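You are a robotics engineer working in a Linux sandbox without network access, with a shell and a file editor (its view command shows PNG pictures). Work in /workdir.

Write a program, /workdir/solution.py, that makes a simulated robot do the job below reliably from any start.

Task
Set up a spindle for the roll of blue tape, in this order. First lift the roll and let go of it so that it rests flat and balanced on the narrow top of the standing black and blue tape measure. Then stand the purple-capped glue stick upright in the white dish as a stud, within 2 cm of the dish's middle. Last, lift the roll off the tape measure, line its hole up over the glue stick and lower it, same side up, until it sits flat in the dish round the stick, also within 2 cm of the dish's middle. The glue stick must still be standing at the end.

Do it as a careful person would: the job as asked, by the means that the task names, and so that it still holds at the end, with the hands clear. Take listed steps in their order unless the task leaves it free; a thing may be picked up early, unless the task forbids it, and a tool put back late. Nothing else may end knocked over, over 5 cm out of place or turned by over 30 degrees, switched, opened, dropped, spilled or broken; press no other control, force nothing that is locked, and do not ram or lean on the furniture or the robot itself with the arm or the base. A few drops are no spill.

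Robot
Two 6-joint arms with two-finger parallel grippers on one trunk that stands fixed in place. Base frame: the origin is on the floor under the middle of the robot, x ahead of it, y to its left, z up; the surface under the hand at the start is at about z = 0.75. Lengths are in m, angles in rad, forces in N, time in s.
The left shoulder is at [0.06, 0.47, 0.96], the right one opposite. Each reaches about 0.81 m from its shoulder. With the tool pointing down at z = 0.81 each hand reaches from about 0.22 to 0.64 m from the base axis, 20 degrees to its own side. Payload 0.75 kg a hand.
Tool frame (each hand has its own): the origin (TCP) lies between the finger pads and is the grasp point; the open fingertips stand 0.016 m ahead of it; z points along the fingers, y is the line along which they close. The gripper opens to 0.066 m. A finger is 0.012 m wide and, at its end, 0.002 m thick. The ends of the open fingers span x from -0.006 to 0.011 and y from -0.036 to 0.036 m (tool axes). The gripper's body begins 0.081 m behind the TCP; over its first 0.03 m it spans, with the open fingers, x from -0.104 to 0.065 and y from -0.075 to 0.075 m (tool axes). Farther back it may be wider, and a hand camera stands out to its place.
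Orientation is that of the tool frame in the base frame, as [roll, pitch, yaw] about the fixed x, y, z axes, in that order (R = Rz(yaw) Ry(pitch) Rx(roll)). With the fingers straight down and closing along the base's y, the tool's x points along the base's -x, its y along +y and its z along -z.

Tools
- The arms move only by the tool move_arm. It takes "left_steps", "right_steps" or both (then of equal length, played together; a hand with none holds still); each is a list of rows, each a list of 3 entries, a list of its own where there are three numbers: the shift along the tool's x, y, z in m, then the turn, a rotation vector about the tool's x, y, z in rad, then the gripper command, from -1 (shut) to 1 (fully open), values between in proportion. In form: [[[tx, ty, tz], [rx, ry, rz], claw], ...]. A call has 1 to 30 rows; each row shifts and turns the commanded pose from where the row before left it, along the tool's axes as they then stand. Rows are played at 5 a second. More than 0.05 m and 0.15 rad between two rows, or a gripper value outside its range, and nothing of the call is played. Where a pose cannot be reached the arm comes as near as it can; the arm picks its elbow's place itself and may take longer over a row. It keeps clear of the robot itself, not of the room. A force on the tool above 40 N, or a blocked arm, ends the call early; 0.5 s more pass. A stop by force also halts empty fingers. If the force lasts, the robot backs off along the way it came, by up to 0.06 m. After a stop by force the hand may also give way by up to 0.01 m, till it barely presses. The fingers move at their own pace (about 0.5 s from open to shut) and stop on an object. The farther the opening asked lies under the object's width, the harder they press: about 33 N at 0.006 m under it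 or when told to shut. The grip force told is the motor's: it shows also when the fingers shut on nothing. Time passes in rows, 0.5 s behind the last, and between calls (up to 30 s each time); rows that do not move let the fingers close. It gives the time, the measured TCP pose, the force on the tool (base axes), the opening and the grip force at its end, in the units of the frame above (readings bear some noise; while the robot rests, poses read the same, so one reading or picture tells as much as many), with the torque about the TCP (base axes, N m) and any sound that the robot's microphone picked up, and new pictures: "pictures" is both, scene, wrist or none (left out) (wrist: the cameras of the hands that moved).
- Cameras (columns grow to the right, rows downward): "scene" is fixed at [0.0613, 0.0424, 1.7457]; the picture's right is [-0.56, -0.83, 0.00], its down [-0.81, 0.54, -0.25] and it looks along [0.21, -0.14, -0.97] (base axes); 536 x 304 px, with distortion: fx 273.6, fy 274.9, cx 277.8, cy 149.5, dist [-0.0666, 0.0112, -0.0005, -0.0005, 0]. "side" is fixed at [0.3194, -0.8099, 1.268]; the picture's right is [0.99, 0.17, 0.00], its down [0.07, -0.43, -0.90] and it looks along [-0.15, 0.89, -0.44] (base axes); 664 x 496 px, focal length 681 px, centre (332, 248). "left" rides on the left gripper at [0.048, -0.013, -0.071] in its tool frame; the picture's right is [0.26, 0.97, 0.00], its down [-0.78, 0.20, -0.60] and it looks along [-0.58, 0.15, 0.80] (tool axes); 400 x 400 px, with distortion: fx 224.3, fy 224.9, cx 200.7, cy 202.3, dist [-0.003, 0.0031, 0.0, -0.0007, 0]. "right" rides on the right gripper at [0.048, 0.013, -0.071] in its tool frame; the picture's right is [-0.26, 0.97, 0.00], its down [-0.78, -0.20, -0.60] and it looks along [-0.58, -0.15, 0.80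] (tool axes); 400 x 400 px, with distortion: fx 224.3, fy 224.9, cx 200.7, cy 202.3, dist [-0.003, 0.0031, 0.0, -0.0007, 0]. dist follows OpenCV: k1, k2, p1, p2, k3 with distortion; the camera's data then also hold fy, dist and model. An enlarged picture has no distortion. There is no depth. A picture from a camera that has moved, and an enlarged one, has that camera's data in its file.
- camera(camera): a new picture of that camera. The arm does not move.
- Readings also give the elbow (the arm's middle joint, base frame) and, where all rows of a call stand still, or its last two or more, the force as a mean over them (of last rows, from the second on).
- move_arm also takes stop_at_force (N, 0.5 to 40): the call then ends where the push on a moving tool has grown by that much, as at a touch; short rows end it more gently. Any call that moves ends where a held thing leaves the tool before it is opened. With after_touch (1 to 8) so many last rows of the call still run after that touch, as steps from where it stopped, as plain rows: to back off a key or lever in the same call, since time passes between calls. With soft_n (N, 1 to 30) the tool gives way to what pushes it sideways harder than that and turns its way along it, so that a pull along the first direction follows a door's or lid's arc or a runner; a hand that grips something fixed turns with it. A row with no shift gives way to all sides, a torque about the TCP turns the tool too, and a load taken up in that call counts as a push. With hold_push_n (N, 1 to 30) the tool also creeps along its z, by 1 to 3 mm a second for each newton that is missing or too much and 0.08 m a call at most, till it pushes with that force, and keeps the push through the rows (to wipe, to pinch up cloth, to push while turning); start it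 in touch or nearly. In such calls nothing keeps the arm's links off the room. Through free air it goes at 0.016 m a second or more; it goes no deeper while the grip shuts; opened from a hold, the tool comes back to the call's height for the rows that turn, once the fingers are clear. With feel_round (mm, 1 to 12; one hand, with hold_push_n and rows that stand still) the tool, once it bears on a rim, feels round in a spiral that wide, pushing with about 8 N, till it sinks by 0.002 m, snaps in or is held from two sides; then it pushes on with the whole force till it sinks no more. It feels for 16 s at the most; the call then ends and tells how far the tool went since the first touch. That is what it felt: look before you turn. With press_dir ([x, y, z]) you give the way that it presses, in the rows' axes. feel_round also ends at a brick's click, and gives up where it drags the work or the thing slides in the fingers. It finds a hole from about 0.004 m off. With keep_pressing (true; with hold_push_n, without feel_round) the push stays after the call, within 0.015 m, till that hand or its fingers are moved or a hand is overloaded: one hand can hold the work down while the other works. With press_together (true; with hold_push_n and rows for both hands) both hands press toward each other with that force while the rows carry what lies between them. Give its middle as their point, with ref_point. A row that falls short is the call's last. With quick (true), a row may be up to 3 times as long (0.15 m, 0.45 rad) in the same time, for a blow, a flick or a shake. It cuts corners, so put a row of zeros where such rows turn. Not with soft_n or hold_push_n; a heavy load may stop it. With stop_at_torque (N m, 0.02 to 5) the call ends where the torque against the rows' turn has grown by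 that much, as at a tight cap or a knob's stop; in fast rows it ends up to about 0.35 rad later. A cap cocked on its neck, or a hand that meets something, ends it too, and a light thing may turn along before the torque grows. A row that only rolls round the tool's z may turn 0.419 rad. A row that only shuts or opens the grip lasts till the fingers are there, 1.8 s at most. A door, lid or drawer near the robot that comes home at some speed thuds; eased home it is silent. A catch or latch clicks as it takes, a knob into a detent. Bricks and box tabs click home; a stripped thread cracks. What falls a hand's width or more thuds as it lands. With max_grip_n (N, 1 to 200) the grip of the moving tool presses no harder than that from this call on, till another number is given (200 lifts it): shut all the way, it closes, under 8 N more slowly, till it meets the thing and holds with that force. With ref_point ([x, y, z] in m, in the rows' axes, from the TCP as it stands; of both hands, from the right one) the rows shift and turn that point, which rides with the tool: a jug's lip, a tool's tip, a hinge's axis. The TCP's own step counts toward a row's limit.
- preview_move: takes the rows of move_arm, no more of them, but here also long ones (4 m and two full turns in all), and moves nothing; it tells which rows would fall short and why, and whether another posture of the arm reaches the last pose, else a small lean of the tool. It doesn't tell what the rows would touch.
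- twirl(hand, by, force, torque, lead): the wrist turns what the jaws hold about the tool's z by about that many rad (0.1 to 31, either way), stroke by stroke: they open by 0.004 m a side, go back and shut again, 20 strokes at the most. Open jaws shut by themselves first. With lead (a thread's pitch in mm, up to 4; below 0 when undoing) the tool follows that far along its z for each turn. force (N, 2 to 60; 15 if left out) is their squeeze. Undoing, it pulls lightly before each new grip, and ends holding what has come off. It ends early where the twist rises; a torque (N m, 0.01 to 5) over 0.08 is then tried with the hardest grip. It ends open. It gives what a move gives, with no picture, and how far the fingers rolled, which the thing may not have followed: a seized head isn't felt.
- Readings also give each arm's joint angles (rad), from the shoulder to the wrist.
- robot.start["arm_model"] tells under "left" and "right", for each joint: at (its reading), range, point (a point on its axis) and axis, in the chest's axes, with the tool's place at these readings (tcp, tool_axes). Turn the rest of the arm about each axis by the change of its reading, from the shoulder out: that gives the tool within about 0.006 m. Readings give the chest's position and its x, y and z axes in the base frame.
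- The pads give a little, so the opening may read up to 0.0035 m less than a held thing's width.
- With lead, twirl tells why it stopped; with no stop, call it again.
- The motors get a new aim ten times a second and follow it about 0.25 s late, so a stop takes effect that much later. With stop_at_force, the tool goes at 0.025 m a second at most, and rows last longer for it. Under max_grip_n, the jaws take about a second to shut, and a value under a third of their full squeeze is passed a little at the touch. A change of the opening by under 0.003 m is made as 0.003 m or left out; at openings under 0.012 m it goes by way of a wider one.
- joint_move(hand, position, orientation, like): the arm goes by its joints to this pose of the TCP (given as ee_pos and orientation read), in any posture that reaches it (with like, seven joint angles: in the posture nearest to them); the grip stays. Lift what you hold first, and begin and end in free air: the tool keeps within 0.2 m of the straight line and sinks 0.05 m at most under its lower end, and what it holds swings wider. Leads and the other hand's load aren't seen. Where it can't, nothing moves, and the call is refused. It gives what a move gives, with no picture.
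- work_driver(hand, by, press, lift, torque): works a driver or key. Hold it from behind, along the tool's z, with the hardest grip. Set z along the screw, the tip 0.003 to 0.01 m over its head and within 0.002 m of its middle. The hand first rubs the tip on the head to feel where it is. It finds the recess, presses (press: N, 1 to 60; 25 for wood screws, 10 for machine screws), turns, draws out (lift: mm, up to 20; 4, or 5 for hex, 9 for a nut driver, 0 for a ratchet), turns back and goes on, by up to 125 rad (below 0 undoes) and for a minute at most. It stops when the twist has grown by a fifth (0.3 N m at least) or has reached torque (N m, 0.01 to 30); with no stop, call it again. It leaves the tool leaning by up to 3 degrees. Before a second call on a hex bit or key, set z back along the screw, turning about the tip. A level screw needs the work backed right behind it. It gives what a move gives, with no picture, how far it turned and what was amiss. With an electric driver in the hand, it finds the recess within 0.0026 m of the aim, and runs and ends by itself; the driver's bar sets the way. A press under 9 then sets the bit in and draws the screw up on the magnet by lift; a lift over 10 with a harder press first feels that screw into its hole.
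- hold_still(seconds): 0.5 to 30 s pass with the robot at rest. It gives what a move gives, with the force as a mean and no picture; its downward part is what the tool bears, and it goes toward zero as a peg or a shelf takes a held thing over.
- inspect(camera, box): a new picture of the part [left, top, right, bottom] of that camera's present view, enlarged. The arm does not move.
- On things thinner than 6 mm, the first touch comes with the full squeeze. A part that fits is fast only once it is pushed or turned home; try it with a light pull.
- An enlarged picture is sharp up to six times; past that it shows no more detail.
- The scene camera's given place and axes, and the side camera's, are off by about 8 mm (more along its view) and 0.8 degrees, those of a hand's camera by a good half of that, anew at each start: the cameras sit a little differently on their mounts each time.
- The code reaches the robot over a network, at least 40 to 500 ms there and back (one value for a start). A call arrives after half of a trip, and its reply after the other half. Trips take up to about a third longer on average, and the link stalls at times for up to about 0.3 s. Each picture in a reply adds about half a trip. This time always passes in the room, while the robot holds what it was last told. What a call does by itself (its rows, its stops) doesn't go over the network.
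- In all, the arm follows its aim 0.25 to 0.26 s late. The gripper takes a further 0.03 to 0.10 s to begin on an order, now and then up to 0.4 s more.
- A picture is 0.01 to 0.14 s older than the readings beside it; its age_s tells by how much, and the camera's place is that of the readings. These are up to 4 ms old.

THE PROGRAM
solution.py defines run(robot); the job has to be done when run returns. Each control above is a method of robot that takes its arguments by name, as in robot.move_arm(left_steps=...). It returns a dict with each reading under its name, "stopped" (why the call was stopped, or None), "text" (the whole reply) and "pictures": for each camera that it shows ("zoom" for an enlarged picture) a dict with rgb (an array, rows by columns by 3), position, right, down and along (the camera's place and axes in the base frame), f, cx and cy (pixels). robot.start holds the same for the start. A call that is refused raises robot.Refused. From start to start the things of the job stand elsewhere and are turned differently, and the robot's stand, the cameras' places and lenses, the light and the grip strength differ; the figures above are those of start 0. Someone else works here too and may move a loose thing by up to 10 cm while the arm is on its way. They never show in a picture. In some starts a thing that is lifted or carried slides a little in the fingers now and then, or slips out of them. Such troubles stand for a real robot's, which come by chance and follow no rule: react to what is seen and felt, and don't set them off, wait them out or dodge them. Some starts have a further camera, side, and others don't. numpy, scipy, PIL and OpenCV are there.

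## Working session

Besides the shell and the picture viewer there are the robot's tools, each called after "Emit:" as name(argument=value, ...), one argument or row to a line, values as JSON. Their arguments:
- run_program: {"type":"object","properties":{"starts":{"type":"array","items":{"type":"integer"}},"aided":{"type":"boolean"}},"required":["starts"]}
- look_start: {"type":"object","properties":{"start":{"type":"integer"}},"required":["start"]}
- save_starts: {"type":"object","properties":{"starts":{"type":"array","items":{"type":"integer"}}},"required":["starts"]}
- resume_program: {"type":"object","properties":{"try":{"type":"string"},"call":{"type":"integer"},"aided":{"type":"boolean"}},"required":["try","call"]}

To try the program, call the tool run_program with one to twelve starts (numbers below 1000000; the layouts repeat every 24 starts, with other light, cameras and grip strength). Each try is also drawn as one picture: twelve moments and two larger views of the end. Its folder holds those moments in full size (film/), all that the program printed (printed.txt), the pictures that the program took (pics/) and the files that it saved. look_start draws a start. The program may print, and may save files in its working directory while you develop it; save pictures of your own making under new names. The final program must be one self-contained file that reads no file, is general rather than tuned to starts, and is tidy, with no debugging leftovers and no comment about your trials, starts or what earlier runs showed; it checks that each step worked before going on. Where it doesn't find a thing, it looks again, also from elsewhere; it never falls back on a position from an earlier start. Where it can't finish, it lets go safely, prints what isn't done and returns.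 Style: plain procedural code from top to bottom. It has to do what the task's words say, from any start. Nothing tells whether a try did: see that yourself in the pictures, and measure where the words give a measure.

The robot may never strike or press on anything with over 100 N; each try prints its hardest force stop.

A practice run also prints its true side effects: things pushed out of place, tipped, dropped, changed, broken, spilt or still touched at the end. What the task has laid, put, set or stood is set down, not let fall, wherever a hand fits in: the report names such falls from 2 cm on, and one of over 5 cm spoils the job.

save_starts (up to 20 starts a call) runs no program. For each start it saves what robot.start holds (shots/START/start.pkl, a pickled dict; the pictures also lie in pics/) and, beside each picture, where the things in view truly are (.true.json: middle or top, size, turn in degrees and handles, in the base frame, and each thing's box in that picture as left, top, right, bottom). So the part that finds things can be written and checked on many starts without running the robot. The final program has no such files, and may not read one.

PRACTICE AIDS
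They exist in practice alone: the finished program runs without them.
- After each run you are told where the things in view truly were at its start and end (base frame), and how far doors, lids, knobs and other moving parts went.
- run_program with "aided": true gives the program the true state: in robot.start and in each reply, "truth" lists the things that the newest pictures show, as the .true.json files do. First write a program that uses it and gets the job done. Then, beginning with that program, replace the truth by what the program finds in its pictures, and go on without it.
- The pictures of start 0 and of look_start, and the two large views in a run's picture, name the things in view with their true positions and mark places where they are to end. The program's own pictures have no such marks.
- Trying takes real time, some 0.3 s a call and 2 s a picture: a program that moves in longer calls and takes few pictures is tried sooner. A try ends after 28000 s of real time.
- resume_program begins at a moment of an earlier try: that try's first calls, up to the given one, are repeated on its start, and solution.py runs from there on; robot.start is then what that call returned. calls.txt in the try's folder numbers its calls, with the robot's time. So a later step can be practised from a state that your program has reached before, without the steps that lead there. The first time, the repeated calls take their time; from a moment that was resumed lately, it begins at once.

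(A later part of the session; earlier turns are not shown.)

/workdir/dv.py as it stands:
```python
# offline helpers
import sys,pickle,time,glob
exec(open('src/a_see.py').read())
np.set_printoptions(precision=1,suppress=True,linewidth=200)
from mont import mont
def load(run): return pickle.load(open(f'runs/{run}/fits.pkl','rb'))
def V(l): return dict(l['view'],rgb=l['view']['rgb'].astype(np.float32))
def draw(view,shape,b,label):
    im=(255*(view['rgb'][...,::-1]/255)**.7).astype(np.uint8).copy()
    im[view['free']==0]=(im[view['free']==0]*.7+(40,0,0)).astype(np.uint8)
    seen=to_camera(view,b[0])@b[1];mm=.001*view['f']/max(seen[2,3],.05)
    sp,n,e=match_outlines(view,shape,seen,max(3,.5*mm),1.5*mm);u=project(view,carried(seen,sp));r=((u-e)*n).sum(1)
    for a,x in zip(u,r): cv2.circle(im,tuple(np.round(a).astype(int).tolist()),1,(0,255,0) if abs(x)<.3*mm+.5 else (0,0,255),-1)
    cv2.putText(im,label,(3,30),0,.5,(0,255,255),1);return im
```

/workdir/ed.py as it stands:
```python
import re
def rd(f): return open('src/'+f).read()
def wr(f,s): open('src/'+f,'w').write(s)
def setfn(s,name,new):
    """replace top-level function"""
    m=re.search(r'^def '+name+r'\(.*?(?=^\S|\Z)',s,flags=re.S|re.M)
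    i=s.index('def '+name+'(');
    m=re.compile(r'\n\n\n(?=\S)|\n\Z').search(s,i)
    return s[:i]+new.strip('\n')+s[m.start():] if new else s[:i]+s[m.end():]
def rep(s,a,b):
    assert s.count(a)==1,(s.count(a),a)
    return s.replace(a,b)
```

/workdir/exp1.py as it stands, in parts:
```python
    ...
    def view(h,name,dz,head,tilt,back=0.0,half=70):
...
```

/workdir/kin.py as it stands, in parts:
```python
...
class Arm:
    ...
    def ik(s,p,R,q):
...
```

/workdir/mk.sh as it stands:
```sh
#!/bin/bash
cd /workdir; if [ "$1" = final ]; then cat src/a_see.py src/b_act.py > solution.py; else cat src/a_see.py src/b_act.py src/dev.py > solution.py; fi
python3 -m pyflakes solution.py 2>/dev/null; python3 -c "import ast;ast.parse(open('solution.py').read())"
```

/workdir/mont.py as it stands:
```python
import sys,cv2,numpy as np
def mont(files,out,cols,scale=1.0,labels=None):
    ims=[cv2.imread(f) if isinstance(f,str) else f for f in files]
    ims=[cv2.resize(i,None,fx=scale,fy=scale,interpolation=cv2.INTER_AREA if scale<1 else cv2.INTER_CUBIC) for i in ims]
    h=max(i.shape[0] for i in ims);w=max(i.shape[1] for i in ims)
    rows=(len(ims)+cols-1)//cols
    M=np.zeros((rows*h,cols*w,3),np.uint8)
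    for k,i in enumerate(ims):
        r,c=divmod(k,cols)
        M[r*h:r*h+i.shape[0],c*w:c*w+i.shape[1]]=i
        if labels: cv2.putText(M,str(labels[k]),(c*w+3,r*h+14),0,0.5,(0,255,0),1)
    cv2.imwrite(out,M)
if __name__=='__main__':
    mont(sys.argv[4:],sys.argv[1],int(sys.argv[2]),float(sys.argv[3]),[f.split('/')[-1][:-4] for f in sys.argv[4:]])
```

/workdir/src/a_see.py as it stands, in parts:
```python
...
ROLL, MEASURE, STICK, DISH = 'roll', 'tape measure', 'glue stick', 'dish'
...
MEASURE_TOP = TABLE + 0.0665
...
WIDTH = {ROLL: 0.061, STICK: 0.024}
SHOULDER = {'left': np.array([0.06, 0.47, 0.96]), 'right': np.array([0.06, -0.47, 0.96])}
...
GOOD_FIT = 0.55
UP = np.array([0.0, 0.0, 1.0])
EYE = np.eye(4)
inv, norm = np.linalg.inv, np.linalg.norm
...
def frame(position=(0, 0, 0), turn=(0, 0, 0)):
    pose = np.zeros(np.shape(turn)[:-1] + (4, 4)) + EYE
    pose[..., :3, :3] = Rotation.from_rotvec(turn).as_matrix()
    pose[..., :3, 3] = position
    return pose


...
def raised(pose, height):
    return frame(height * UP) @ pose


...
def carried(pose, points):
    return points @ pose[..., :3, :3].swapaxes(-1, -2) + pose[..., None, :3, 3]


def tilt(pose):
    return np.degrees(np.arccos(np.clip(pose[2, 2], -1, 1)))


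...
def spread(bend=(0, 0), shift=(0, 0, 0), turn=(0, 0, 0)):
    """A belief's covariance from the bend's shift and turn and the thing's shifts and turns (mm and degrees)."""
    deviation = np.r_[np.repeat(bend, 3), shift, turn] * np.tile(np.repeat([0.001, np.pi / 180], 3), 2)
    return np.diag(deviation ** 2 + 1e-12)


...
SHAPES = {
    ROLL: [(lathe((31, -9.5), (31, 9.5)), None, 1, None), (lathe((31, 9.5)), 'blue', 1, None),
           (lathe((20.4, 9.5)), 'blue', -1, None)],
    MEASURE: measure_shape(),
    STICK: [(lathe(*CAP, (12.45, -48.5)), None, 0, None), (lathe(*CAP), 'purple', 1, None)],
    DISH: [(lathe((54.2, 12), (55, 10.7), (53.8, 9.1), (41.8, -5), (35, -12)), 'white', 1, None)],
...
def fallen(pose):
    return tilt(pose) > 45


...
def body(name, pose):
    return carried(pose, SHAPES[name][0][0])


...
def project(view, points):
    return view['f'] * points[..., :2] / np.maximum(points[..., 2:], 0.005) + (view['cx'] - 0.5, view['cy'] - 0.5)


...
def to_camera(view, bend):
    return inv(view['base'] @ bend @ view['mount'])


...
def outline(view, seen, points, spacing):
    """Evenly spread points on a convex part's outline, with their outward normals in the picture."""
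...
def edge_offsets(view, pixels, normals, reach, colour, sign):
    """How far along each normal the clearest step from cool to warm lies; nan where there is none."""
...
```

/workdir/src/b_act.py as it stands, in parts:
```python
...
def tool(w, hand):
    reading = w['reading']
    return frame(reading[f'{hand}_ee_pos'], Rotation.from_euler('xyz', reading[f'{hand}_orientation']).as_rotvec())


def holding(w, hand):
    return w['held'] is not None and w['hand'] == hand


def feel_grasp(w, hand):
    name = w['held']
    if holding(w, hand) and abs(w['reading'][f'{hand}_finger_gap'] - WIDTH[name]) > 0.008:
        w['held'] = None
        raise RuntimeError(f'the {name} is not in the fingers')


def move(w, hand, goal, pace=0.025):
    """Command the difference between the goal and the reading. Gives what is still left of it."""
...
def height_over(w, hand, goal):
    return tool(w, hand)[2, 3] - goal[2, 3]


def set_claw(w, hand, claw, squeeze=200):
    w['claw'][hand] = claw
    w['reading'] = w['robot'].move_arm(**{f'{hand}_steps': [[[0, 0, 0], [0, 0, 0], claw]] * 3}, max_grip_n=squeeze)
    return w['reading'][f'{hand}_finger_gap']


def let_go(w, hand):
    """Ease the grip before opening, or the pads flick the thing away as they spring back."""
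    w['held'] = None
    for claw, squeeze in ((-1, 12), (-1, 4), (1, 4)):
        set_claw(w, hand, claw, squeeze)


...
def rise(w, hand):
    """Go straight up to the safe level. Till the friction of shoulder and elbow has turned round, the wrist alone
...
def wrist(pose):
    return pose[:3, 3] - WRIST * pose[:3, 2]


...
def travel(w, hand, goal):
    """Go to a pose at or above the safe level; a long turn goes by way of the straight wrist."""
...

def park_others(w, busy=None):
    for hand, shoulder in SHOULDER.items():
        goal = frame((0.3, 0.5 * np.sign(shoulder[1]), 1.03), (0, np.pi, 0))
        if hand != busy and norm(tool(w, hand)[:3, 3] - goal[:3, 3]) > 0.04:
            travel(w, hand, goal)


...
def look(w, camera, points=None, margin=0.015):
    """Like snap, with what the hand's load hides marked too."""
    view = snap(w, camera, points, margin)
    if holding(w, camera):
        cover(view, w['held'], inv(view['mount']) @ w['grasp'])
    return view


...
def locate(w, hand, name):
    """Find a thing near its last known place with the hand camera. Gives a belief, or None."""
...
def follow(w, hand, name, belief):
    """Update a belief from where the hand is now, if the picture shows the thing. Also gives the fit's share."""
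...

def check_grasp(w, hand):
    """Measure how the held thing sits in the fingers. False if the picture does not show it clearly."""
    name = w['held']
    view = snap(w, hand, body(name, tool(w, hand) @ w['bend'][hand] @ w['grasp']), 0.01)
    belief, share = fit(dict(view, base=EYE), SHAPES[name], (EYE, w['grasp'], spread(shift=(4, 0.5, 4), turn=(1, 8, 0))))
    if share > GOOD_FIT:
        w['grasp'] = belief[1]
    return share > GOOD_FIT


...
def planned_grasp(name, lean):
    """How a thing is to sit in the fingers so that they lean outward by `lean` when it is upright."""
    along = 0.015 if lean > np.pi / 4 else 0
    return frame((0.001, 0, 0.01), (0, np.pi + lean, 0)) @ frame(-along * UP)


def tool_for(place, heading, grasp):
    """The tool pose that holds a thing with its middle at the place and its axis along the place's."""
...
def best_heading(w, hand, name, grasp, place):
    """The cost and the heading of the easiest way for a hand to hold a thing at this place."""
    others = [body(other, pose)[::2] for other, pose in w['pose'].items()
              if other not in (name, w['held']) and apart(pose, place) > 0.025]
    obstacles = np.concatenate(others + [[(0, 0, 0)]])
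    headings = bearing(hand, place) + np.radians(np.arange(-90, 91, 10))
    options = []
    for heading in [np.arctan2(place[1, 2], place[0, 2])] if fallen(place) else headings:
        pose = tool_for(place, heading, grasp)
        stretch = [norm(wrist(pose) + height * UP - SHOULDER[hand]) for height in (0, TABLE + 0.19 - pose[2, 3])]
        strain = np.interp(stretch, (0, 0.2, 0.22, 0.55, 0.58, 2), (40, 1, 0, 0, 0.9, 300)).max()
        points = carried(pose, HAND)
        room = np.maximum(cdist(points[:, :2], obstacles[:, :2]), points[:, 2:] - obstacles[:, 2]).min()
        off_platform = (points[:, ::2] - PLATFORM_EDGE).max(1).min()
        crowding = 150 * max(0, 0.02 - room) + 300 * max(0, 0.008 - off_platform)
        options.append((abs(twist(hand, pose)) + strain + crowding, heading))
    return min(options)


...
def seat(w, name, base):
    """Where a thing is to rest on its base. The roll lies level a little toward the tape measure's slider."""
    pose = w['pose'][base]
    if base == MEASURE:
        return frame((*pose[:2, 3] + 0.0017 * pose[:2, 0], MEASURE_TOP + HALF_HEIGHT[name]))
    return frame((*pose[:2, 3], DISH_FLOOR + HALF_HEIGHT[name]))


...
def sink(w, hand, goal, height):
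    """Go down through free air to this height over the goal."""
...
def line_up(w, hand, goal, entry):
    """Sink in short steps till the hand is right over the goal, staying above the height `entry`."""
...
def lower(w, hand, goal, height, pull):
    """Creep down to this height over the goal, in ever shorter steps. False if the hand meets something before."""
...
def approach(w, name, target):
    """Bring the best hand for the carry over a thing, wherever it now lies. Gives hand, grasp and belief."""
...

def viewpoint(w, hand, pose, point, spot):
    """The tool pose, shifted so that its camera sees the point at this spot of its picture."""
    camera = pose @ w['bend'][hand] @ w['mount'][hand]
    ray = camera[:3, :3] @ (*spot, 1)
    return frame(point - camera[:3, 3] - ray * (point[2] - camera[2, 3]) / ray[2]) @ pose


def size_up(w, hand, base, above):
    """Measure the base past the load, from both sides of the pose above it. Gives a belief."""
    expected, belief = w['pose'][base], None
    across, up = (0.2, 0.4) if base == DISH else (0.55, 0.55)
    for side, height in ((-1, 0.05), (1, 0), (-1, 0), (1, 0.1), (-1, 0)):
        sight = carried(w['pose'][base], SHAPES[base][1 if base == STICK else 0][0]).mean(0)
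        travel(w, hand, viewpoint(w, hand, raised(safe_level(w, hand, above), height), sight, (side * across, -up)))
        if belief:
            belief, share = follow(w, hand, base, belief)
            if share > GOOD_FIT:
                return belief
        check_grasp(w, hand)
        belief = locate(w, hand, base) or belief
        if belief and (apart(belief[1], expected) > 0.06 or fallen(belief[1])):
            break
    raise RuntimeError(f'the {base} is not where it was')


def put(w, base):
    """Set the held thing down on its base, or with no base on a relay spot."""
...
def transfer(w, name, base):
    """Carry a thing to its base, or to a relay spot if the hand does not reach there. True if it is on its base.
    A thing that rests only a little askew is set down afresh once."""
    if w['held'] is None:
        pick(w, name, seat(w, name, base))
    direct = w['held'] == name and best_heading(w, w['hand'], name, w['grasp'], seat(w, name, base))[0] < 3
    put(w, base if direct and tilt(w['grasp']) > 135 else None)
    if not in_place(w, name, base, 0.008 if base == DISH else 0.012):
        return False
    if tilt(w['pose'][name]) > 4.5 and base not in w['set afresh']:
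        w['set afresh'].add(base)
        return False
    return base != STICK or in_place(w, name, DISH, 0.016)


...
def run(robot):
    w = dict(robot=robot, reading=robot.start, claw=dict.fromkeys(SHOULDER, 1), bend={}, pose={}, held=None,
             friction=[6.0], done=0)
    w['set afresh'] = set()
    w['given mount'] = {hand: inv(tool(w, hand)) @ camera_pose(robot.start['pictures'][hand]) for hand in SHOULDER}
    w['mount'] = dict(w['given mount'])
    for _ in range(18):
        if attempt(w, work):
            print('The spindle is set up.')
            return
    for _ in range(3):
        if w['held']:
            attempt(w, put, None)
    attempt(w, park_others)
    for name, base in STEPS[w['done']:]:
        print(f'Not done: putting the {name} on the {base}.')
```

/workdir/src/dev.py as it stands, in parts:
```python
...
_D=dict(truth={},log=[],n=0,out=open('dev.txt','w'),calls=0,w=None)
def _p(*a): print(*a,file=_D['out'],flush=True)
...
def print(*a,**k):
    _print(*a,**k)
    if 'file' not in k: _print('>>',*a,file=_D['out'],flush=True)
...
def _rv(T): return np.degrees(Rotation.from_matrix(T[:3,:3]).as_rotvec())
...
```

```bash
cd /workdir && cat > wind2.py <<'EOF'
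import pickle,numpy as np
from numpy.lib.stride_tricks import sliding_window_view as swv
o=pickle.load(open('/workdir/wind.pkl','rb'))
np.set_printoptions(precision=2,suppress=True,linewidth=200)
W=[]
for x in o:
    if x['who']=='follow' and x['tilt']<5 and len(x['h'])==300:
        h=x['h'];k=np.nanargmax(np.where(np.isnan(h),-9,h));w=h[(k+np.arange(-10,17))%300]
        if not np.isnan(w).any(): W.append(w)
W=np.array(W);print(len(W));
for p in(25,50,75):print(np.percentile(W,p,axis=0))
T=np.r_[np.zeros(6),np.exp(-np.arange(12)/3.5)]
def s(h,T=T):
    h=np.r_[h,h[:len(T)]];w=swv(h,len(T));w=w-w.mean(1,keepdims=True);t=T-T.mean();t/=np.linalg.norm(t)
    n=np.sqrt((w**2).sum(1)+.3**2)
    return np.nan_to_num(w@t/n).max(),np.nan_to_num(w@t[::-1]/n).max()
for thr in(.75,.8,.85,.9):
  print('thr',thr)
  for who in('search','follow','check_grasp','confirm'):
    v=np.array([np.array(s(x['h']))[::-1 if x['tilt']>90 else 1] for x in o if x['who']==who])
    print('  ',who,len(v),'right',((v[:,0]>thr)&(v[:,1]<=thr)).sum(),'wrong',((v[:,1]>thr)&(v[:,0]<=thr)).sum(),'both',(v>thr).all(1).sum())
EOF
python3 wind2.py
```

```text
246
[-0.07 -0.06 -0.05 -0.04 -0.06 -0.06 -0.05 -0.06 -0.05 -0.04  0.63  0.48  0.34  0.25  0.17  0.11  0.08  0.05  0.04  0.05  0.03  0.02  0.    0.   -0.02 -0.02 -0.03]
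[-0.01 -0.01  0.   -0.01 -0.02 -0.    0.   -0.    0.    0.03  1.01  0.7   0.52  0.41  0.32  0.27  0.21  0.15  0.14  0.13  0.12  0.11  0.09  0.07  0.05  0.04  0.02]
[0.03 0.03 0.03 0.03 0.03 0.04 0.05 0.06 0.08 0.56 1.27 1.02 0.83 0.67 0.55 0.44 0.37 0.33 0.31 0.28 0.25 0.24 0.21 0.21 0.19 0.19 0.16]
thr 0.75
   search 195 right 127 wrong 2 both 6
   follow 358 right 250 wrong 6 both 23
   check_grasp 1167 right 570 wrong 34 both 52
   confirm 162 right 90 wrong 0 both 12
thr 0.8
   search 195 right 129 wrong 2 both 3
   follow 358 right 249 wrong 3 both 5
   check_grasp 1167 right 513 wrong 26 both 21
   confirm 162 right 87 wrong 0 both 9
thr 0.85
   search 195 right 115 wrong 1 both 1
   follow 358 right 223 wrong 2 both 4
   check_grasp 1167 right 393 wrong 15 both 12
   confirm 162 right 78 wrong 2 both 4
thr 0.9
   search 195 right 89 wrong 2 both 0
   follow 358 right 158 wrong 2 both 3
   check_grasp 1167 right 213 wrong 11 both 7
   confirm 162 right 62 wrong 2 both 2
```

```bash
cd /workdir && cat > wind3.py <<'EOF'
import pickle,numpy as np,collections
from numpy.lib.stride_tricks import sliding_window_view as swv
o=pickle.load(open('/workdir/wind.pkl','rb'))
np.set_printoptions(precision=2,suppress=True,linewidth=200)
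def s(h,nf,nd,tau,fl):
    T=np.r_[np.zeros(nf),np.exp(-np.arange(nd)/tau)]
    h=np.r_[h,h[:len(T)]];w=swv(h,len(T));w=w-w.mean(1,keepdims=True);t=T-T.mean();t/=np.linalg.norm(t)
    n=np.sqrt((w**2).sum(1)+fl**2)
    return np.nan_to_num(w@t/n).max(),np.nan_to_num(w@t[::-1]/n).max()
oo=[x for x in o if x['who'] in('search','follow')]
for lo in(-9,-.2):
 for nf,nd in((4,10),(6,12),(10,14),(6,20),(12,20)):
  for fl in(.15,.3):
    v=np.array([np.array(s(np.where(x['h']<lo,0,x['h']),nf,nd,3.5,fl))[::-1 if x['tilt']>90 else 1] for x in oo])
    print(lo,nf,nd,fl,len(v),[(thr,int(((v[:,0]>thr)&(v[:,1]<=thr)).sum()),int(((v[:,1]>thr)&(v[:,0]<=thr)).sum())) for thr in(.75,.8,.85,.9)])
for x in oo:
    v=np.array(s(x['h'],6,12,3.5,.3))[::-1 if x['tilt']>90 else 1]
    if v[1]>.8: print(x['run'],x['k'],x['who'],x['tilt'],x['share'],v)
EOF
python3 wind3.py
```

```text
-9 4 10 0.15 553 [(0.75, 372, 20), (0.8, 380, 12), (0.85, 366, 4), (0.9, 308, 3)]
-9 4 10 0.3 553 [(0.75, 386, 10), (0.8, 372, 8), (0.85, 328, 3), (0.9, 232, 4)]
-9 6 12 0.15 553 [(0.75, 368, 12), (0.8, 378, 7), (0.85, 367, 4), (0.9, 308, 3)]
-9 6 12 0.3 553 [(0.75, 377, 8), (0.8, 378, 5), (0.85, 338, 3), (0.9, 247, 4)]
-9 10 14 0.15 553 [(0.75, 358, 6), (0.8, 367, 7), (0.85, 361, 5), (0.9, 298, 4)]
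-9 10 14 0.3 553 [(0.75, 369, 6), (0.8, 368, 6), (0.85, 337, 5), (0.9, 247, 5)]
-9 6 20 0.15 553 [(0.75, 361, 6), (0.8, 366, 6), (0.85, 347, 4), (0.9, 280, 5)]
-9 6 20 0.3 553 [(0.75, 368, 6), (0.8, 357, 6), (0.85, 326, 5), (0.9, 230, 5)]
-9 12 20 0.15 553 [(0.75, 353, 6), (0.8, 355, 6), (0.85, 337, 5), (0.9, 270, 5)]
-9 12 20 0.3 553 [(0.75, 362, 5), (0.8, 352, 5), (0.85, 317, 6), (0.9, 226, 5)]
-0.2 4 10 0.15 553 [(0.75, 361, 13), (0.8, 386, 9), (0.85, 381, 4), (0.9, 314, 5)]
-0.2 4 10 0.3 553 [(0.75, 387, 5), (0.8, 378, 3), (0.85, 340, 4), (0.9, 236, 7)]
-0.2 6 12 0.15 553 [(0.75, 361, 12), (0.8, 385, 10), (0.85, 377, 7), (0.9, 316, 5)]
-0.2 6 12 0.3 553 [(0.75, 380, 5), (0.8, 385, 6), (0.85, 350, 5), (0.9, 256, 6)]
-0.2 10 14 0.15 553 [(0.75, 359, 7), (0.8, 385, 10), (0.85, 377, 7), (0.9, 315, 7)]
-0.2 10 14 0.3 553 [(0.75, 379, 6), (0.8, 386, 8), (0.85, 353, 6), (0.9, 264, 7)]
-0.2 6 20 0.15 553 [(0.75, 358, 11), (0.8, 377, 9), (0.85, 368, 6), (0.9, 298, 7)]
-0.2 6 20 0.3 553 [(0.75, 371, 8), (0.8, 374, 8), (0.85, 349, 8), (0.9, 249, 7)]
-0.2 12 20 0.15 553 [(0.75, 353, 11), (0.8, 373, 11), (0.85, 362, 7), (0.9, 295, 8)]
-0.2 12 20 0.3 553 [(0.75, 369, 6), (0.8, 372, 9), (0.85, 341, 7), (0.9, 246, 7)]
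013_start2 438 follow 179 0.9659090909090909 [0.59 0.86]
014_start15 96 follow 6 0.9816176470588235 [0.92 0.94]
023_start54 81 follow 1 0.9850746268656716 [0.89 0.83]
023_start60 99 search 1 0.9738805970149254 [0.94 0.83]
023_start60 101 follow 1 0.9773584905660377 [0.91 0.96]
024_start58 78 follow 3 0.9272727272727272 [0.9  0.98]
024_start59 146 search 178 0.9692307692307692 [0.73 0.93]
024_start59 166 search 178 0.9610894941634242 [0.89 0.93]
024_start59 168 follow 178 0.9696969696969697 [0.77 0.91]
024_start66 80 follow 3 0.9467680608365019 [0.68 0.83]
024_start67 104 search 0 0.9501915708812261 [0.53 0.82]
027_start59 86 search 4 0.9673469387755103 [0.93 0.81]
027_start70 84 follow 2 0.9259259259259259 [0.89 0.94]
```

```bash
cd /workdir && cat > wind4.py <<'EOF'
import pickle,numpy as np
from numpy.lib.stride_tricks import sliding_window_view as swv
o=pickle.load(open('/workdir/wind.pkl','rb'))
np.set_printoptions(precision=2,suppress=True,linewidth=200)
def s(h,nf,nd,tau,fl):
    T=np.r_[np.zeros(nf),np.exp(-np.arange(nd)/tau)]
    h=np.r_[h,h[:len(T)]];w=swv(h,len(T));w=w-w.mean(1,keepdims=True);t=T-T.mean();t/=np.linalg.norm(t)
    n=np.sqrt((w**2).sum(1)+fl**2)
    return np.nan_to_num(w@t/n).max(),np.nan_to_num(w@t[::-1]/n).max()
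def s2(h,nf,nd,tau,a):
    T=a*np.r_[np.zeros(nf),np.exp(-np.arange(nd)/tau)]
    h=np.r_[h,h[:len(T)]];w=swv(h,len(T))
    return [np.nanmin((w-t).std(1))/T.std() for t in(T,T[::-1])]
oo=[x for x in o if x['who'] in('search','follow') and x['z']<.78]
print(len(oo))
for nf,nd in((4,10),(6,12),(6,20)):
  for fl in(.15,.3):
    v=np.array([np.array(s(x['h'],nf,nd,3.5,fl))[::-1 if x['tilt']>90 else 1] for x in oo])
    print('ncc',nf,nd,fl,[(thr,int(((v[:,0]>thr)&(v[:,1]<=thr)).sum()),int(((v[:,1]>thr)&(v[:,0]<=thr)).sum())) for thr in(.7,.75,.8,.85,.9)])
  for a in(.6,.8,1):
    v=np.array([np.array(s2(x['h'],nf,nd,3.5,a))[::-1 if x['tilt']>90 else 1] for x in oo])
    print('ssd',nf,nd,a,[(thr,int(((v[:,0]<thr)&(v[:,1]>=thr)).sum()),int(((v[:,1]<thr)&(v[:,0]>=thr)).sum())) for thr in(.5,.6,.7,.8)],
      'diff',[(d,int((v[:,1]-v[:,0]>d).sum()),int((v[:,0]-v[:,1]>d).sum())) for d in(.1,.15,.2,.25)])
EOF
python3 wind4.py
```

```text
370
ncc 4 10 0.15 [(0.7, 247, 19), (0.75, 256, 16), (0.8, 255, 8), (0.85, 247, 2), (0.9, 215, 0)]
ncc 4 10 0.3 [(0.7, 268, 12), (0.75, 263, 8), (0.8, 255, 5), (0.85, 226, 1), (0.9, 166, 0)]
ssd 4 10 0.6 [(0.5, 94, 2), (0.6, 114, 7), (0.7, 135, 28), (0.8, 141, 45)] diff [(0.1, 149, 34), (0.15, 135, 20), (0.2, 121, 8), (0.25, 111, 3)]
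ssd 4 10 0.8 [(0.5, 144, 1), (0.6, 170, 3), (0.7, 181, 13), (0.8, 174, 40)] diff [(0.1, 203, 25), (0.15, 186, 13), (0.2, 175, 3), (0.25, 161, 3)]
ssd 4 10 1 [(0.5, 179, 0), (0.6, 216, 2), (0.7, 241, 10), (0.8, 185, 24)] diff [(0.1, 252, 17), (0.15, 237, 8), (0.2, 221, 6), (0.25, 212, 3)]
ncc 6 12 0.15 [(0.7, 242, 16), (0.75, 255, 7), (0.8, 254, 2), (0.85, 243, 1), (0.9, 216, 0)]
ncc 6 12 0.3 [(0.7, 264, 9), (0.75, 263, 3), (0.8, 254, 1), (0.85, 233, 0), (0.9, 179, 0)]
ssd 6 12 0.6 [(0.5, 92, 0), (0.6, 109, 4), (0.7, 124, 18), (0.8, 143, 34)] diff [(0.1, 149, 29), (0.15, 133, 12), (0.2, 118, 5), (0.25, 109, 3)]
ssd 6 12 0.8 [(0.5, 140, 1), (0.6, 163, 2), (0.7, 176, 9), (0.8, 151, 29)] diff [(0.1, 197, 24), (0.15, 179, 5), (0.2, 171, 2), (0.25, 163, 1)]
ssd 6 12 1 [(0.5, 177, 0), (0.6, 205, 1), (0.7, 229, 6), (0.8, 161, 15)] diff [(0.1, 241, 10), (0.15, 229, 4), (0.2, 218, 2), (0.25, 204, 2)]
ncc 6 20 0.15 [(0.7, 219, 6), (0.75, 247, 0), (0.8, 247, 0), (0.85, 229, 0), (0.9, 194, 0)]
ncc 6 20 0.3 [(0.7, 244, 3), (0.75, 252, 0), (0.8, 239, 0), (0.85, 221, 0), (0.9, 164, 0)]
ssd 6 20 0.6 [(0.5, 80, 0), (0.6, 101, 0), (0.7, 122, 10), (0.8, 132, 19)] diff [(0.1, 144, 12), (0.15, 132, 4), (0.2, 117, 1), (0.25, 102, 0)]
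ssd 6 20 0.8 [(0.5, 135, 0), (0.6, 157, 0), (0.7, 171, 1), (0.8, 123, 14)] diff [(0.1, 203, 5), (0.15, 182, 2), (0.2, 168, 1), (0.25, 152, 0)]
ssd 6 20 1 [(0.5, 167, 0), (0.6, 198, 0), (0.7, 210, 1), (0.8, 129, 8)] diff [(0.1, 238, 3), (0.15, 224, 1), (0.2, 205, 1), (0.25, 193, 0)]
```

```bash
cd /workdir && python3 - <<'EOF'
exec(open('ed.py').read())
a=rd('a_see.py')
a=a.rstrip('\n')+'''


def tooth(view, belief):
    """The tape's loose end is a saw tooth on the roll's outline. Gives the way it points, 1 or -1; 0 if unclear."""
    seen = to_camera(view, belief[0]) @ belief[1]
    mm = 0.001 * view['f'] / seen[2, 3]
    spots, normals = outline(view, seen, SHAPES[ROLL][0][0], 0.7 * mm)
    heights = edge_offsets(view, project(view, carried(seen, spots)), normals, 2 * mm, 'blue', 1) / mm
    pattern = np.r_[np.zeros(6), np.exp(-np.arange(20) / 3.5)]
    pieces = np.array([np.roll(heights, -i)[:len(pattern)] for i in range(len(heights))])
    pieces = np.nan_to_num(pieces - pieces.mean(1, keepdims=True))
    pieces /= np.hypot(norm(pieces, axis=1, keepdims=True), 0.2) * norm(pattern - pattern.mean())
    return int((pieces @ pattern).max() > 0.78) - int((pieces @ pattern[::-1]).max() > 0.78)
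'''
wr('a_see.py',a)
s=rd('b_act.py')
s=setfn(s,'park_others','''
def parking(hand):
    return frame((0.3, 0.5 * np.sign(SHOULDER[hand][1]), 1.03), (0, np.pi, 0))


def park_others(w, busy=None):
    for hand in SHOULDER:
        if hand != busy and norm((tool(w, hand) - parking(hand))[:3, 3]) > 0.04:
            travel(w, hand, parking(hand))


def swing(w, hand, goal, **posture):
    """Go by the joints, for a turn that changes the arm's posture."""
    orientation = Rotation.from_matrix(goal[:3, :3]).as_euler('xyz').tolist()
    w['reading'] = w['robot'].joint_move(hand=hand, position=goal[:3, 3].tolist(), orientation=orientation, **posture)
    feel_grasp(w, hand)
''')
vp=s[s.index('def viewpoint('):s.index('def size_up(')]
s=s.replace(vp,'')
s=rep(s,'def check_grasp(',vp+'''def read_winding(w, hand):
    """Which way round the tape runs on the roll, and so which side is up: 1 or -1 from two views, else 0."""
    above, votes = tool(w, hand), 0
    for spot in ((0, -0.5), (-0.4, -0.4), (0.4, -0.4), (0.5, 0), (0, 0), (-0.5, 0)):
        travel(w, hand, viewpoint(w, hand, above, w['pose'][ROLL][:3, 3], spot))
        if belief := locate(w, hand, ROLL):
            votes += tooth(look(w, hand, body(ROLL, belief[1])), belief)
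        _p(f'>> votes {votes}')
        if abs(votes) == 2:
            return votes // 2
    return 0


def check_grasp(''')
s=rep(s,'''    options = []
    for hand in SHOULDER:
        for lean in np.radians((60, 65, 70) if fallen(w['pose'][name]) else np.arange(0, 26, 5)):
''','''    options = []
    leans = (60, 65, 70) if fallen(w['pose'][name]) else (25,) if name in w['overturned'] else range(0, 26, 5)
    for hand in SHOULDER:
        for lean in np.radians(leans):
''')
s=setfn(s,'pick','''
def take(w, hand, name, grasp, heading, belief):
    """Go down round a thing, watching it, and shut the fingers. Gives how it sits in them."""
    entry = 0.055 if name == STICK and not fallen(belief[1]) else 0.016

    def goal():
        return tool_for(w['pose'][name], heading, grasp) @ inv(w['bend'][hand])

    for height in (0.04, 0.018):
        sink(w, hand, goal(), entry + height)
        belief, share = follow(w, hand, name, belief)
        if share < GOOD_FIT:
            raise RuntimeError(f'the {name} is not where it was')
    line_up(w, hand, goal(), entry)
    if not lower(w, hand, goal(), 0, pull=0.3) and height_over(w, hand, goal()) > 0.004:
        raise RuntimeError(f'the fingers do not pass the {name}')
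    if abs(set_claw(w, hand, -1) - WIDTH[name]) > 0.008:
        raise RuntimeError(f'the {name} is not in the fingers')
    return inv(tool(w, hand) @ belief[0]) @ belief[1]


def pick(w, name, target):
    """Lift a thing. The first time that the roll is taken off the table tells which side of it belongs up."""
    hand, grasp, belief = approach(w, name, target)
    if name == ROLL and belief[1][2, 3] < MEASURE_TOP:
        winding = read_winding(w, hand)
        w['winding'] = w['winding'] or winding
        w['overturned'] = [ROLL] if winding * w['winding'] < 0 else []
        hand, grasp, belief = approach(w, name, target)
    heading = best_heading(w, hand, name, grasp, belief[1])[1]
    w.update(grasp=take(w, hand, name, grasp, heading, belief), held=name, hand=hand)
    check_grasp(w, hand)
    rise(w, hand)
    check_grasp(w, hand)


def turn_over(w):
    """Hold the roll up from below, so that the other hand takes it crosswise by its other face."""
    giver = w['hand']
    taker, side = ('right', -1) if giver == 'left' else ('left', 1)
    heading, grasp = side * np.pi / 4, planned_grasp(ROLL, 0.25)
    offer = frame((0.3, 0.095 * side, 1.1), np.pi * frame(turn=heading * UP)[:3, 0])
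    park_others(w)
    posture = list(w['reading'][f'{giver}_joint angles'])
    try:
        swing(w, giver, offer @ tool_for(EYE, heading, w['grasp']))
        pose = tool(w, giver) @ w['grasp'] @ frame(turn=(np.pi, 0, 0))
        travel(w, taker, raised(tool_for(pose, -heading, grasp), 0.08))
        w['looked from'] = tool(w, taker)
        belief, share = follow(w, taker, ROLL, (EYE, pose, spread((8, 2.5), (8, 8, 8), (4, 4, 0))))
        if share < GOOD_FIT:
            raise RuntimeError(f'the {taker} hand does not see the roll')
        grasp = take(w, taker, ROLL, grasp, -heading, belief)
        let_go(w, giver)
        w.update(grasp=grasp, held=ROLL, hand=taker)
    finally:
        if not holding(w, taker):
            set_claw(w, taker, 1)
        move(w, taker, raised(tool(w, taker), 0.05))
        park_others(w, giver)
        swing(w, giver, parking(giver), like=posture)
''')
s=rep(s,'''        pick(w, name, seat(w, name, base))
    direct = w['held'] == name and best_heading(w, w['hand'], name, w['grasp'], seat(w, name, base))[0] < 3
    put(w, base if direct and tilt(w['grasp']) > 135 else None)
''','''        pick(w, name, seat(w, name, base))
        if name in w['overturned']:
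            turn_over(w)
    ready = w['held'] == name and name not in w['overturned'] and tilt(w['grasp']) > 135
    put(w, base if ready and best_heading(w, w['hand'], name, w['grasp'], seat(w, name, base))[0] < 3 else None)
''')
s=rep(s,"friction=[6.0], done=0)","friction=[6.0], winding=0, overturned=[], done=0)")
wr('b_act.py',s)
EOF
./mk.sh && cat > wind5.py <<'EOF'
exec(open('dv.py').read())
import collections
C=collections.Counter()
for d in sorted(glob.glob('runs/0[12]*/fits.pkl')):
    run=d.split('/')[1]
    if int(run[:3])<13: continue
    for l in load(run):
        if l['name']==ROLL and l['share']>.55 and l['who'] in('follow','search') and 'insulating tape' in l['truth'] and l['post'][1][2,3]<.79:
            v=V(l)
            if (to_camera(v,l['post'][0])@l['post'][1])[2,3]>.35: continue
            t=tooth(v,l['post'])*(-1 if l['truth']['insulating tape']['tilt']>90 else 1);C[l['who'],t]+=1
            if t<0: print(run,l['k'])
print(C)
EOF
python3 wind5.py; grep -n "" runs/024_start61/calls.txt | sed -n 85,100p; grep -n ">>" runs/024_start61/dev.txt | head -20
```

```text
Counter({('follow', 1): 172, ('search', 1): 81, ('follow', 0): 65, ('search', 0): 52})
85:85 78.8 s inspect
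86:86 79.8 s move_arm
87:87 80.6 s move_arm
88:88 80.7 s inspect
89:89 81.6 s move_arm
90:90 82.4 s move_arm
91:91 84.4 s move_arm
92:92 85.2 s move_arm
93:93 86.0 s move_arm
94:94 86.7 s move_arm
95:95 87.5 s move_arm
96:96 88.2 s move_arm
97:97 89.0 s move_arm
98:98 89.8 s move_arm
99:99 90.6 s move_arm
100:100 91.3 s move_arm
18:>> roll by left cost 1.02 lean 25
92:>> touch False at 1.0
110:>> Setback: the roll is not where it should be.
122:>> roll by left cost 0.00 lean 0
187:>> touch False at 0.6
205:>> roll put on tape measure: off [ 0.5 -1.7 -0.5] mm, tilt 2.3
215:>> glue stick by right cost 0.21 lean 5
285:>> touch False at 1.3
307:>> glue stick put on dish: off [-2.  -0.2  1.1] mm, tilt 0.4
319:>> roll by left cost 0.18 lean 5
385:>> touch True at -0.5
410:>> roll put on None: off [-0.5 -1.1 -0.3] mm, tilt 0.3
424:>> roll by right cost 0.17 lean 5
503:>> touch False at 1.7
527:>> roll put on glue stick: off [-1.6 -1.3  0.4] mm, tilt 0.7
544:>> The spindle is set up.
```

```bash
cd /workdir && cat > src/fliptest.py <<'EOF'

_work=work
def work(w):
    w['winding']=w['winding'] or -1
    _D['rounds']=_D.get('rounds',0)+1
    if _D['rounds']>2: return True
    return _work(w)
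_transfer=transfer
def transfer(w,name,base):
    if _D['rounds']==2 and not w['held']:
        hand,grasp,belief=approach(w,name,seat(w,name,base));print('winding now',read_winding(w,hand));_D['rounds']=9;return False
    return _transfer(w,name,base)
_swing=swing
def swing(w,hand,goal,**k):
    try: _swing(w,hand,goal,**k)
    finally:
        r=w['reading'];T=tool(w,hand);_p('>> swing',hand,'err',(T-goal)[:3,3]*1e3,_rv(T@inv(goal)),np.round(r[hand+'_joint angles'],2).tolist(),r[hand+'_elbow'])
    for c in w['robot'].start['pictures']:
        if c in('scene','side'): w['robot'].camera(camera=c)
EOF
cat src/a_see.py src/b_act.py src/dev.py src/fliptest.py > solution.py
```

```text
(no output)
```

Emit:
run_program(
  starts=[0,12],
  aided=true,
)

```text
start 0: the program ran to its end; ended at 130 s after 134 calls; force stops 0; side effects: none; picture: runs/028_start0/film.png
truly, at the start (base frame, m): insulating tape middle [0.335, 0.004, 0.759], turned -46.0 degrees; tape measure middle [0.316, 0.229, 0.783], turned -155.0 degrees; glue stick middle [0.28, -0.277, 0.798], turned 60.0 degrees; trinket dish middle [0.346, -0.149, 0.762], turned -112.0 degrees; spool of fishing line middle [0.365, -0.361, 0.76], turned -90.0 degrees; scale hook middle [0.531, -0.083, 0.757], turned to -0.1 degrees (shut -100.0, open 100.0); scale ring middle [0.557, -0.084, 0.764], turned to 15.1 degrees (shut -100.0, open 100.0); load stem middle [0.568, -0.084, 0.764], slid to -0.0 (shut -0.001, open 0.006); treble hook middle [0.608, 0.096, 0.757], turned 175.0 degrees; battery lid middle [0.6, -0.085, 0.778], turned to -0.0 degrees (shut 0.0, open 120.0); shad lure middle [0.634, 0.131, 0.757], turned -99.0 degrees; scale power button middle [0.648, -0.068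, 0.78], slid to -0.0 (shut 0.0, open 0.002); fish scale middle [0.655, -0.085, 0.764], turned -91.0 degrees; small link pack middle [0.667, 0.065, 0.754], turned -77.0 degrees; mouse pad middle [0.709, -0.245, 0.751], turned -91.0 degrees; link pack lid middle [0.703, 0.071, 0.76], turned to -0.0 degrees (shut 0.0, open 170.0)
truly, at the end (base frame, m): insulating tape middle [0.275, 0.005, 0.759], turned -71.0 degrees; tape measure middle [0.316, 0.229, 0.783], turned -155.0 degrees; glue stick middle [0.28, -0.277, 0.798], turned 60.0 degrees; trinket dish middle [0.346, -0.149, 0.762], turned -112.0 degrees; scale hook middle [0.531, -0.083, 0.757], turned to -0.1 degrees (shut -100.0, open 100.0); spool of fishing line middle [0.365, -0.361, 0.76], turned -90.0 degrees; scale ring middle [0.557, -0.084, 0.764], turned to 15.1 degrees (shut -100.0, open 100.0); load stem middle [0.568, -0.084, 0.764], slid to -0.0 (shut -0.001, open 0.006); battery lid middle [0.6, -0.085, 0.778], turned to -0.0 degrees (shut 0.0, open 120.0); treble hook middle [0.608, 0.096, 0.757], turned 175.0 degrees; treble hook middle [0.6, 0.146, 0.757], turned 170.0 degrees; scale power button middle [0.648, -0.068, 0.78], slid to -0.0 (shut 0.0, open 0.002); shad lure middle [0.634, 0.131, 0.757], turned -99.0 degrees; fish scale middle [0.655, -0.085, 0.764], turned -91.0 degrees; small link pack middle [0.667, 0.065, 0.754], turned -77.0 degrees
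truly, parts that move: scale hook turns from -100 (shut) to 100 (open) degrees: -0.1 at the start, -0.1 to -0.1 on the way, -0.1 at the end; scale ring turns from -100 (shut) to 100 (open) degrees: 15.1 at the start, 15.1 to 15.1 on the way, 15.1 at the end; load stem slides from -1 (shut) to 6 (open) mm: -0 at the start, -0 to -0 on the way, -0 at the end; battery lid turns from 0 (shut) to 120 (open) degrees: -0 at the start, -0 to -0 on the way, -0 at the end; scale power button slides from 0 (shut) to 2 (open) mm: -0 at the start, -0 to -0 on the way, -0 at the end; link pack lid turns from 0 (shut) to 170 (open) degrees: -0 at the start, -0 to -0 on the way, -0 at the end; scale zero button slides from 0 (shut) to 2 (open) mm: -0 at the start, -0 to -0 on the way, -0 at the end; scale unit button slides from 0 (shut) to 2 (open) mm: -0 at the start, -0 to -0 on the way, -0 at the end
Setback: it found no way there; nothing moved.
The spindle is set up.
calls 134 fits 47 cpu 7

start 12: the program ran to its end; ended at 155 s after 134 calls; force stops 0; side effects: none; picture: runs/028_start12/film.png
truly, at the start (base frame, m): insulating tape middle [0.435, -0.182, 0.759], turned 16.0 degrees; tape measure middle [0.449, 0.126, 0.783], turned -108.0 degrees; glue stick middle [0.4, -0.43, 0.798], turned 155.0 degrees; trinket dish middle [0.455, -0.299, 0.762], turned -176.0 degrees; spool of fishing line middle [0.415, -0.569, 0.76], turned -90.0 degrees; scale hook middle [0.581, -0.033, 0.757], turned to -0.1 degrees (shut -100.0, open 100.0); scale ring middle [0.607, -0.034, 0.764], turned to 15.1 degrees (shut -100.0, open 100.0)
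truly, at the end (base frame, m): insulating tape middle [0.309, -0.001, 0.759], turned 19.0 degrees; tape measure middle [0.449, 0.126, 0.783], turned -108.0 degrees; glue stick middle [0.4, -0.43, 0.798], turned 155.0 degrees; trinket dish middle [0.455, -0.299, 0.762], turned -176.0 degrees; scale hook middle [0.581, -0.033, 0.757], turned to -0.1 degrees (shut -100.0, open 100.0); scale ring middle [0.607, -0.034, 0.764], turned to 15.1 degrees (shut -100.0, open 100.0); battery lid middle [0.65, -0.034, 0.778], turned to -0.0 degrees (shut 0.0, open 120.0); laptop charger middle [0.325, 0.79, 0.8], turned -90.0 degrees; scale power button middle [0.699, -0.017, 0.78], slid to -0.0 (shut 0.0, open 0.002); scale zero button middle [0.698, -0.035, 0.78], slid to -0.0 (shut 0.0, open 0.002); scale unit button middle [0.698, -0.052, 0.78], slid to -0.0 (shut 0.0, open 0.002); fish scale middle [0.705, -0.035, 0.764], turned -91.0 degrees; shad lure middle [0.684, 0.181, 0.757], turned -99.0 degrees
truly, parts that move: scale hook turns from -100 (shut) to 100 (open) degrees: -0.1 at the start, -0.1 to -0.1 on the way, -0.1 at the end; scale ring turns from -100 (shut) to 100 (open) degrees: 15.1 at the start, 15.1 to 15.1 on the way, 15.1 at the end; battery lid turns from 0 (shut) to 120 (open) degrees: -0 at the start, -0 to -0 on the way, -0 at the end; scale unit button slides from 0 (shut) to 2 (open) mm: -0 at the start, -0 to -0 on the way, -0 at the end; scale zero button slides from 0 (shut) to 2 (open) mm: -0 at the start, -0 to -0 on the way, -0 at the end; scale power button slides from 0 (shut) to 2 (open) mm: -0 at the start, -0 to -0 on the way, -0 at the end; load stem slides from -1 (shut) to 6 (open) mm: -0 at the start, -0 to -0 on the way, -0 at the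 end; link pack lid turns from 0 (shut) to 170 (open) degrees: -0 at the start, -0 to -0 on the way, -0 at the end
Setback: it found no way there; nothing moved.
The spindle is set up.
calls 134 fits 35 cpu 5
```

```bash
cd /workdir && grep -h ">>" runs/028_start*/dev.txt; grep -n joint_move runs/028_start*/calls.txt; cat kin.py | head -60
```

```text
>> roll by left cost 0.17 lean 5
>> votes 1
>> votes 2
>> roll by left cost 0.87 lean 25
>> swing left err [ -1.6 589.1 -64.1] [152.2 -64.1 -29.7] [-0.17, -0.41, 0.0, 2.09, 0.06, 1.45, -0.18] [-0.004, 0.4591, 1.259]
>> swing left err [-3.1  0.3 -3.9] [-0.2  0.6 -0. ] [-0.13, -0.38, 0.0, 2.07, 0.0, 1.47, -0.13] [0.0041, 0.4628, 1.2608]
>> Setback: it found no way there; nothing moved.
>> touch True at -0.7
>> roll put on None: off [ 1.6  1.3 -0.3] mm, tilt 0.7
>> The spindle is set up.
>> roll by right cost 0.41 lean 5
>> votes 1
>> votes 1
>> votes 2
>> roll by right cost 1.65 lean 25
>> swing right err [  -0.1 -592.2  -60. ] [-153.4  -64.3   33.3] [-0.15, -0.39, 0.0, 2.07, 0.04, 1.46, -0.16] [0.0011, -0.461, 1.26]
>> swing right err [-1.4 -0.1 -1.2] [ 0.2  0.1 -0.3] [-0.13, -0.38, 0.0, 2.06, 0.0, 1.47, -0.12] [0.0032, -0.4631, 1.2602]
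>> Setback: it found no way there; nothing moved.
>> touch True at -0.4
>> roll put on None: off [-3.   2.6 -0.2] mm, tilt 1.0
>> The spindle is set up.
runs/028_start0/calls.txt:81:81 81.8 s joint_move
runs/028_start12/calls.txt:81:81 96.4 s joint_move
import numpy as np
from scipy.spatial.transform import Rotation as Rot
class Arm:
    def __init__(s,m,chest=(0,0,0.96)):
        s.idx=[0,1,3,4,5,6]
        s.at=np.array(m['at'])[s.idx]; s.pt=np.array(m['point'])[s.idx]+chest; s.ax=np.array(m['axis'])[s.idx]
        s.ax/=np.linalg.norm(s.ax,axis=1)[:,None]
        s.tcp=np.array(m['tcp'])+chest; s.R=Rot.from_matrix(np.array(m['tool_axes']).T).as_matrix()
    def fk(s,q,jac=False):
        R=np.eye(3);t=np.zeros(3);A=[];P=[]
        for i in range(6):
            A.append(R@s.ax[i]);P.append(R@s.pt[i]+t)
            Q=Rot.from_rotvec(s.ax[i]*(q[i]-s.at[i])).as_matrix()
            t=t+R@(s.pt[i]-Q@s.pt[i]);R=R@Q
        p=R@s.tcp+t;R=R@s.R
        if jac: return p,R,np.array([np.r_[np.cross(a,p-c),a] for a,c in zip(A,P)]).T
        return p,R
    def ik(s,p,R,q):
        q=np.array(q,float)
        for i in range(30):
            a,A,J=s.fk(q,True)
            e=np.r_[p-a,Rot.from_matrix(R@A.T).as_rotvec()]
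            if np.abs(e).max()<1e-7: break
            q=q+np.linalg.solve(J.T@J+1e-6*np.eye(6),J.T@e)
        return q
```

```bash
cd /workdir && cat > t9.py <<'EOF'
import pickle
exec(open('src/a_see.py').read());exec(open('src/b_act.py').read())
from kin import Arm
np.set_printoptions(precision=2,suppress=True,linewidth=200)
s=pickle.load(open('shots/0/start.pkl','rb'))
A=Arm(s['arm_model']['left']);B=Arm(s['arm_model']['right'])
side=-1
for lean in(25,15):
 for x,y,z in((.3,.095,1.1),(.33,.095,1.12),(.33,.12,1.08)):
  heading=side*np.pi/4
  offer=frame((x,y*side,z),np.pi*frame(turn=heading*UP)[:3,0])
  P=offer@tool_for(EYE,heading,planned_grasp(ROLL,np.radians(lean)))
  for q0 in([1.1,.8,1,0,-1.6,2.7],[1.1,.8,1,0,-1.6,-2.7],[1.1,.8,1,3,1.6,0]):
    q=A.ik(P[:3,3],P[:3,:3],q0);print(lean,x,y,z,np.degrees(q),wrist(P))
  for h in(0,.08):
    T=raised(tool_for(frame((x,y*side,z)),-heading,planned_grasp(ROLL,.25)),h);print('   taker',h,np.degrees(B.ik(T[:3,3],T[:3,:3],[-1,.3,1,0,1.6,0])))
EOF
python3 t9.py
```

```text
25 0.3 0.095 1.1 [  70.51   56.67   66.86   10.65 -100.57  158.54] [ 0.24 -0.03  0.91]
25 0.3 0.095 1.1 [  70.51   56.67   66.86   10.65 -100.57 -201.46] [ 0.24 -0.03  0.91]
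25 0.3 0.095 1.1 [ 70.51  56.7   66.81 190.65 100.54 -21.47] [ 0.24 -0.03  0.91]
   taker 0 [-841.03  269.92 -288.5  1613.65  147.4   368.15]
   taker 0.08 [ 2638.73 -6444.43  9153.01   264.92  6531.02 -3772.77]
25 0.33 0.095 1.12 [ 67.53  56.37  63.     9.36 -96.04 160.34] [ 0.27 -0.03  0.93]
25 0.33 0.095 1.12 [  67.53   56.37   63.      9.36  -96.04 -199.66] [ 0.27 -0.03  0.93]
25 0.33 0.095 1.12 [ 67.53  56.4   62.95 189.36  96.01 -19.67] [ 0.27 -0.03  0.93]
   taker 0 [  55.38 -347.32  781.07 2517.45  452.19 1809.92]
   taker 0.08 [-1744.62   754.01   366.46  3236.87 -1674.57  1448.21]
25 0.33 0.12 1.08 [ 68.5   66.75  49.85   9.7  -93.44 159.04] [ 0.27 -0.06  0.89]
25 0.33 0.12 1.08 [  68.5    66.75   49.85    9.7   -93.44 -200.96] [ 0.27 -0.06  0.89]
25 0.33 0.12 1.08 [ 68.49  66.79  49.78 189.7   93.4  -20.98] [ 0.27 -0.06  0.89]
   taker 0 [-1386.69 -1728.13  3545.17 -3963.95  -931.24 -3235.37]
   taker 0.08 [ 3265.16 -3376.88  3837.09  2203.15 -2364.6   9582.83]
15 0.3 0.095 1.1 [  69.01   65.04   51.83    6.19 -103.08  158.08] [ 0.26 -0.06  0.9 ]
15 0.3 0.095 1.1 [  69.01   65.04   51.83    6.19 -103.08 -201.92] [ 0.26 -0.06  0.9 ]
15 0.3 0.095 1.1 [ 69.    65.07  51.76 186.19 103.04 -21.93] [ 0.26 -0.06  0.9 ]
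   taker 0 [-841.03  269.92 -288.5  1613.65  147.4   368.15]
   taker 0.08 [ 2638.73 -6444.43  9153.01   264.92  6531.02 -3772.77]
15 0.33 0.095 1.12 [ 66.22  65.7   46.26   5.41 -97.94 160.15] [ 0.29 -0.06  0.92]
15 0.33 0.095 1.12 [  66.22   65.7    46.26    5.41  -97.94 -199.85] [ 0.29 -0.06  0.92]
15 0.33 0.095 1.12 [ 66.22  65.74  46.18 185.41  97.89 -19.86] [ 0.29 -0.06  0.92]
   taker 0 [  55.38 -347.32  781.07 2517.45  452.19 1809.92]
   taker 0.08 [-1744.62   754.01   366.46  3236.87 -1674.57  1448.21]
15 0.33 0.12 1.08 [ 67.18  83.4   17.81   5.6  -87.34 158.2 ] [ 0.29 -0.08  0.88]
15 0.33 0.12 1.08 [  67.18   83.4    17.81    5.6   -87.34 -201.8 ] [ 0.29 -0.08  0.88]
15 0.33 0.12 1.08 [ 67.18  83.61  17.4  185.6   87.11 -21.83] [ 0.29 -0.08  0.88]
   taker 0 [-1386.69 -1728.13  3545.17 -3963.95  -931.24 -3235.37]
   taker 0.08 [ 3265.16 -3376.88  3837.09  2203.15 -2364.6   9582.83]
```

```bash
cd /workdir && python3 - <<'EOF'
exec(open('ed.py').read())
s=rd('b_act.py')
s=setfn(s,'parking','')
s=setfn(s,'park_others','''
def park_others(w, busy=None):
    for hand, shoulder in SHOULDER.items():
        goal = frame((0.3, 0.5 * np.sign(shoulder[1]), 1.03), (0, np.pi, 0))
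        if hand != busy and norm(tool(w, hand)[:3, 3] - goal[:3, 3]) > 0.04:
            travel(w, hand, goal)
''')
s=rep(s,'''    offer = frame((0.3, 0.095 * side, 1.1), np.pi * frame(turn=heading * UP)[:3, 0])
    park_others(w)
    posture = list(w['reading'][f'{giver}_joint angles'])
    try:
        swing(w, giver, offer @ tool_for(EYE, heading, w['grasp']))
''','''    carry, meeting = tool_for(EYE, heading, w['grasp']), np.array([0.32, 0.095 * side, 1.11])
    travel(w, giver, frame(meeting - 0.13 * UP) @ carry)
    back, posture = tool(w, giver), list(w['reading'][f'{giver}_joint angles'])
    swing(w, giver, frame(meeting, np.pi * frame(turn=heading * UP)[:3, 0]) @ carry)
    try:
''')
s=rep(s,'''        swing(w, giver, parking(giver), like=posture)
''','''        swing(w, giver, back, like=posture)
    park_others(w, taker)
''')
wr('b_act.py',s)
EOF
cat src/a_see.py src/b_act.py src/dev.py src/fliptest.py > solution.py
```

```text
(no output)
```

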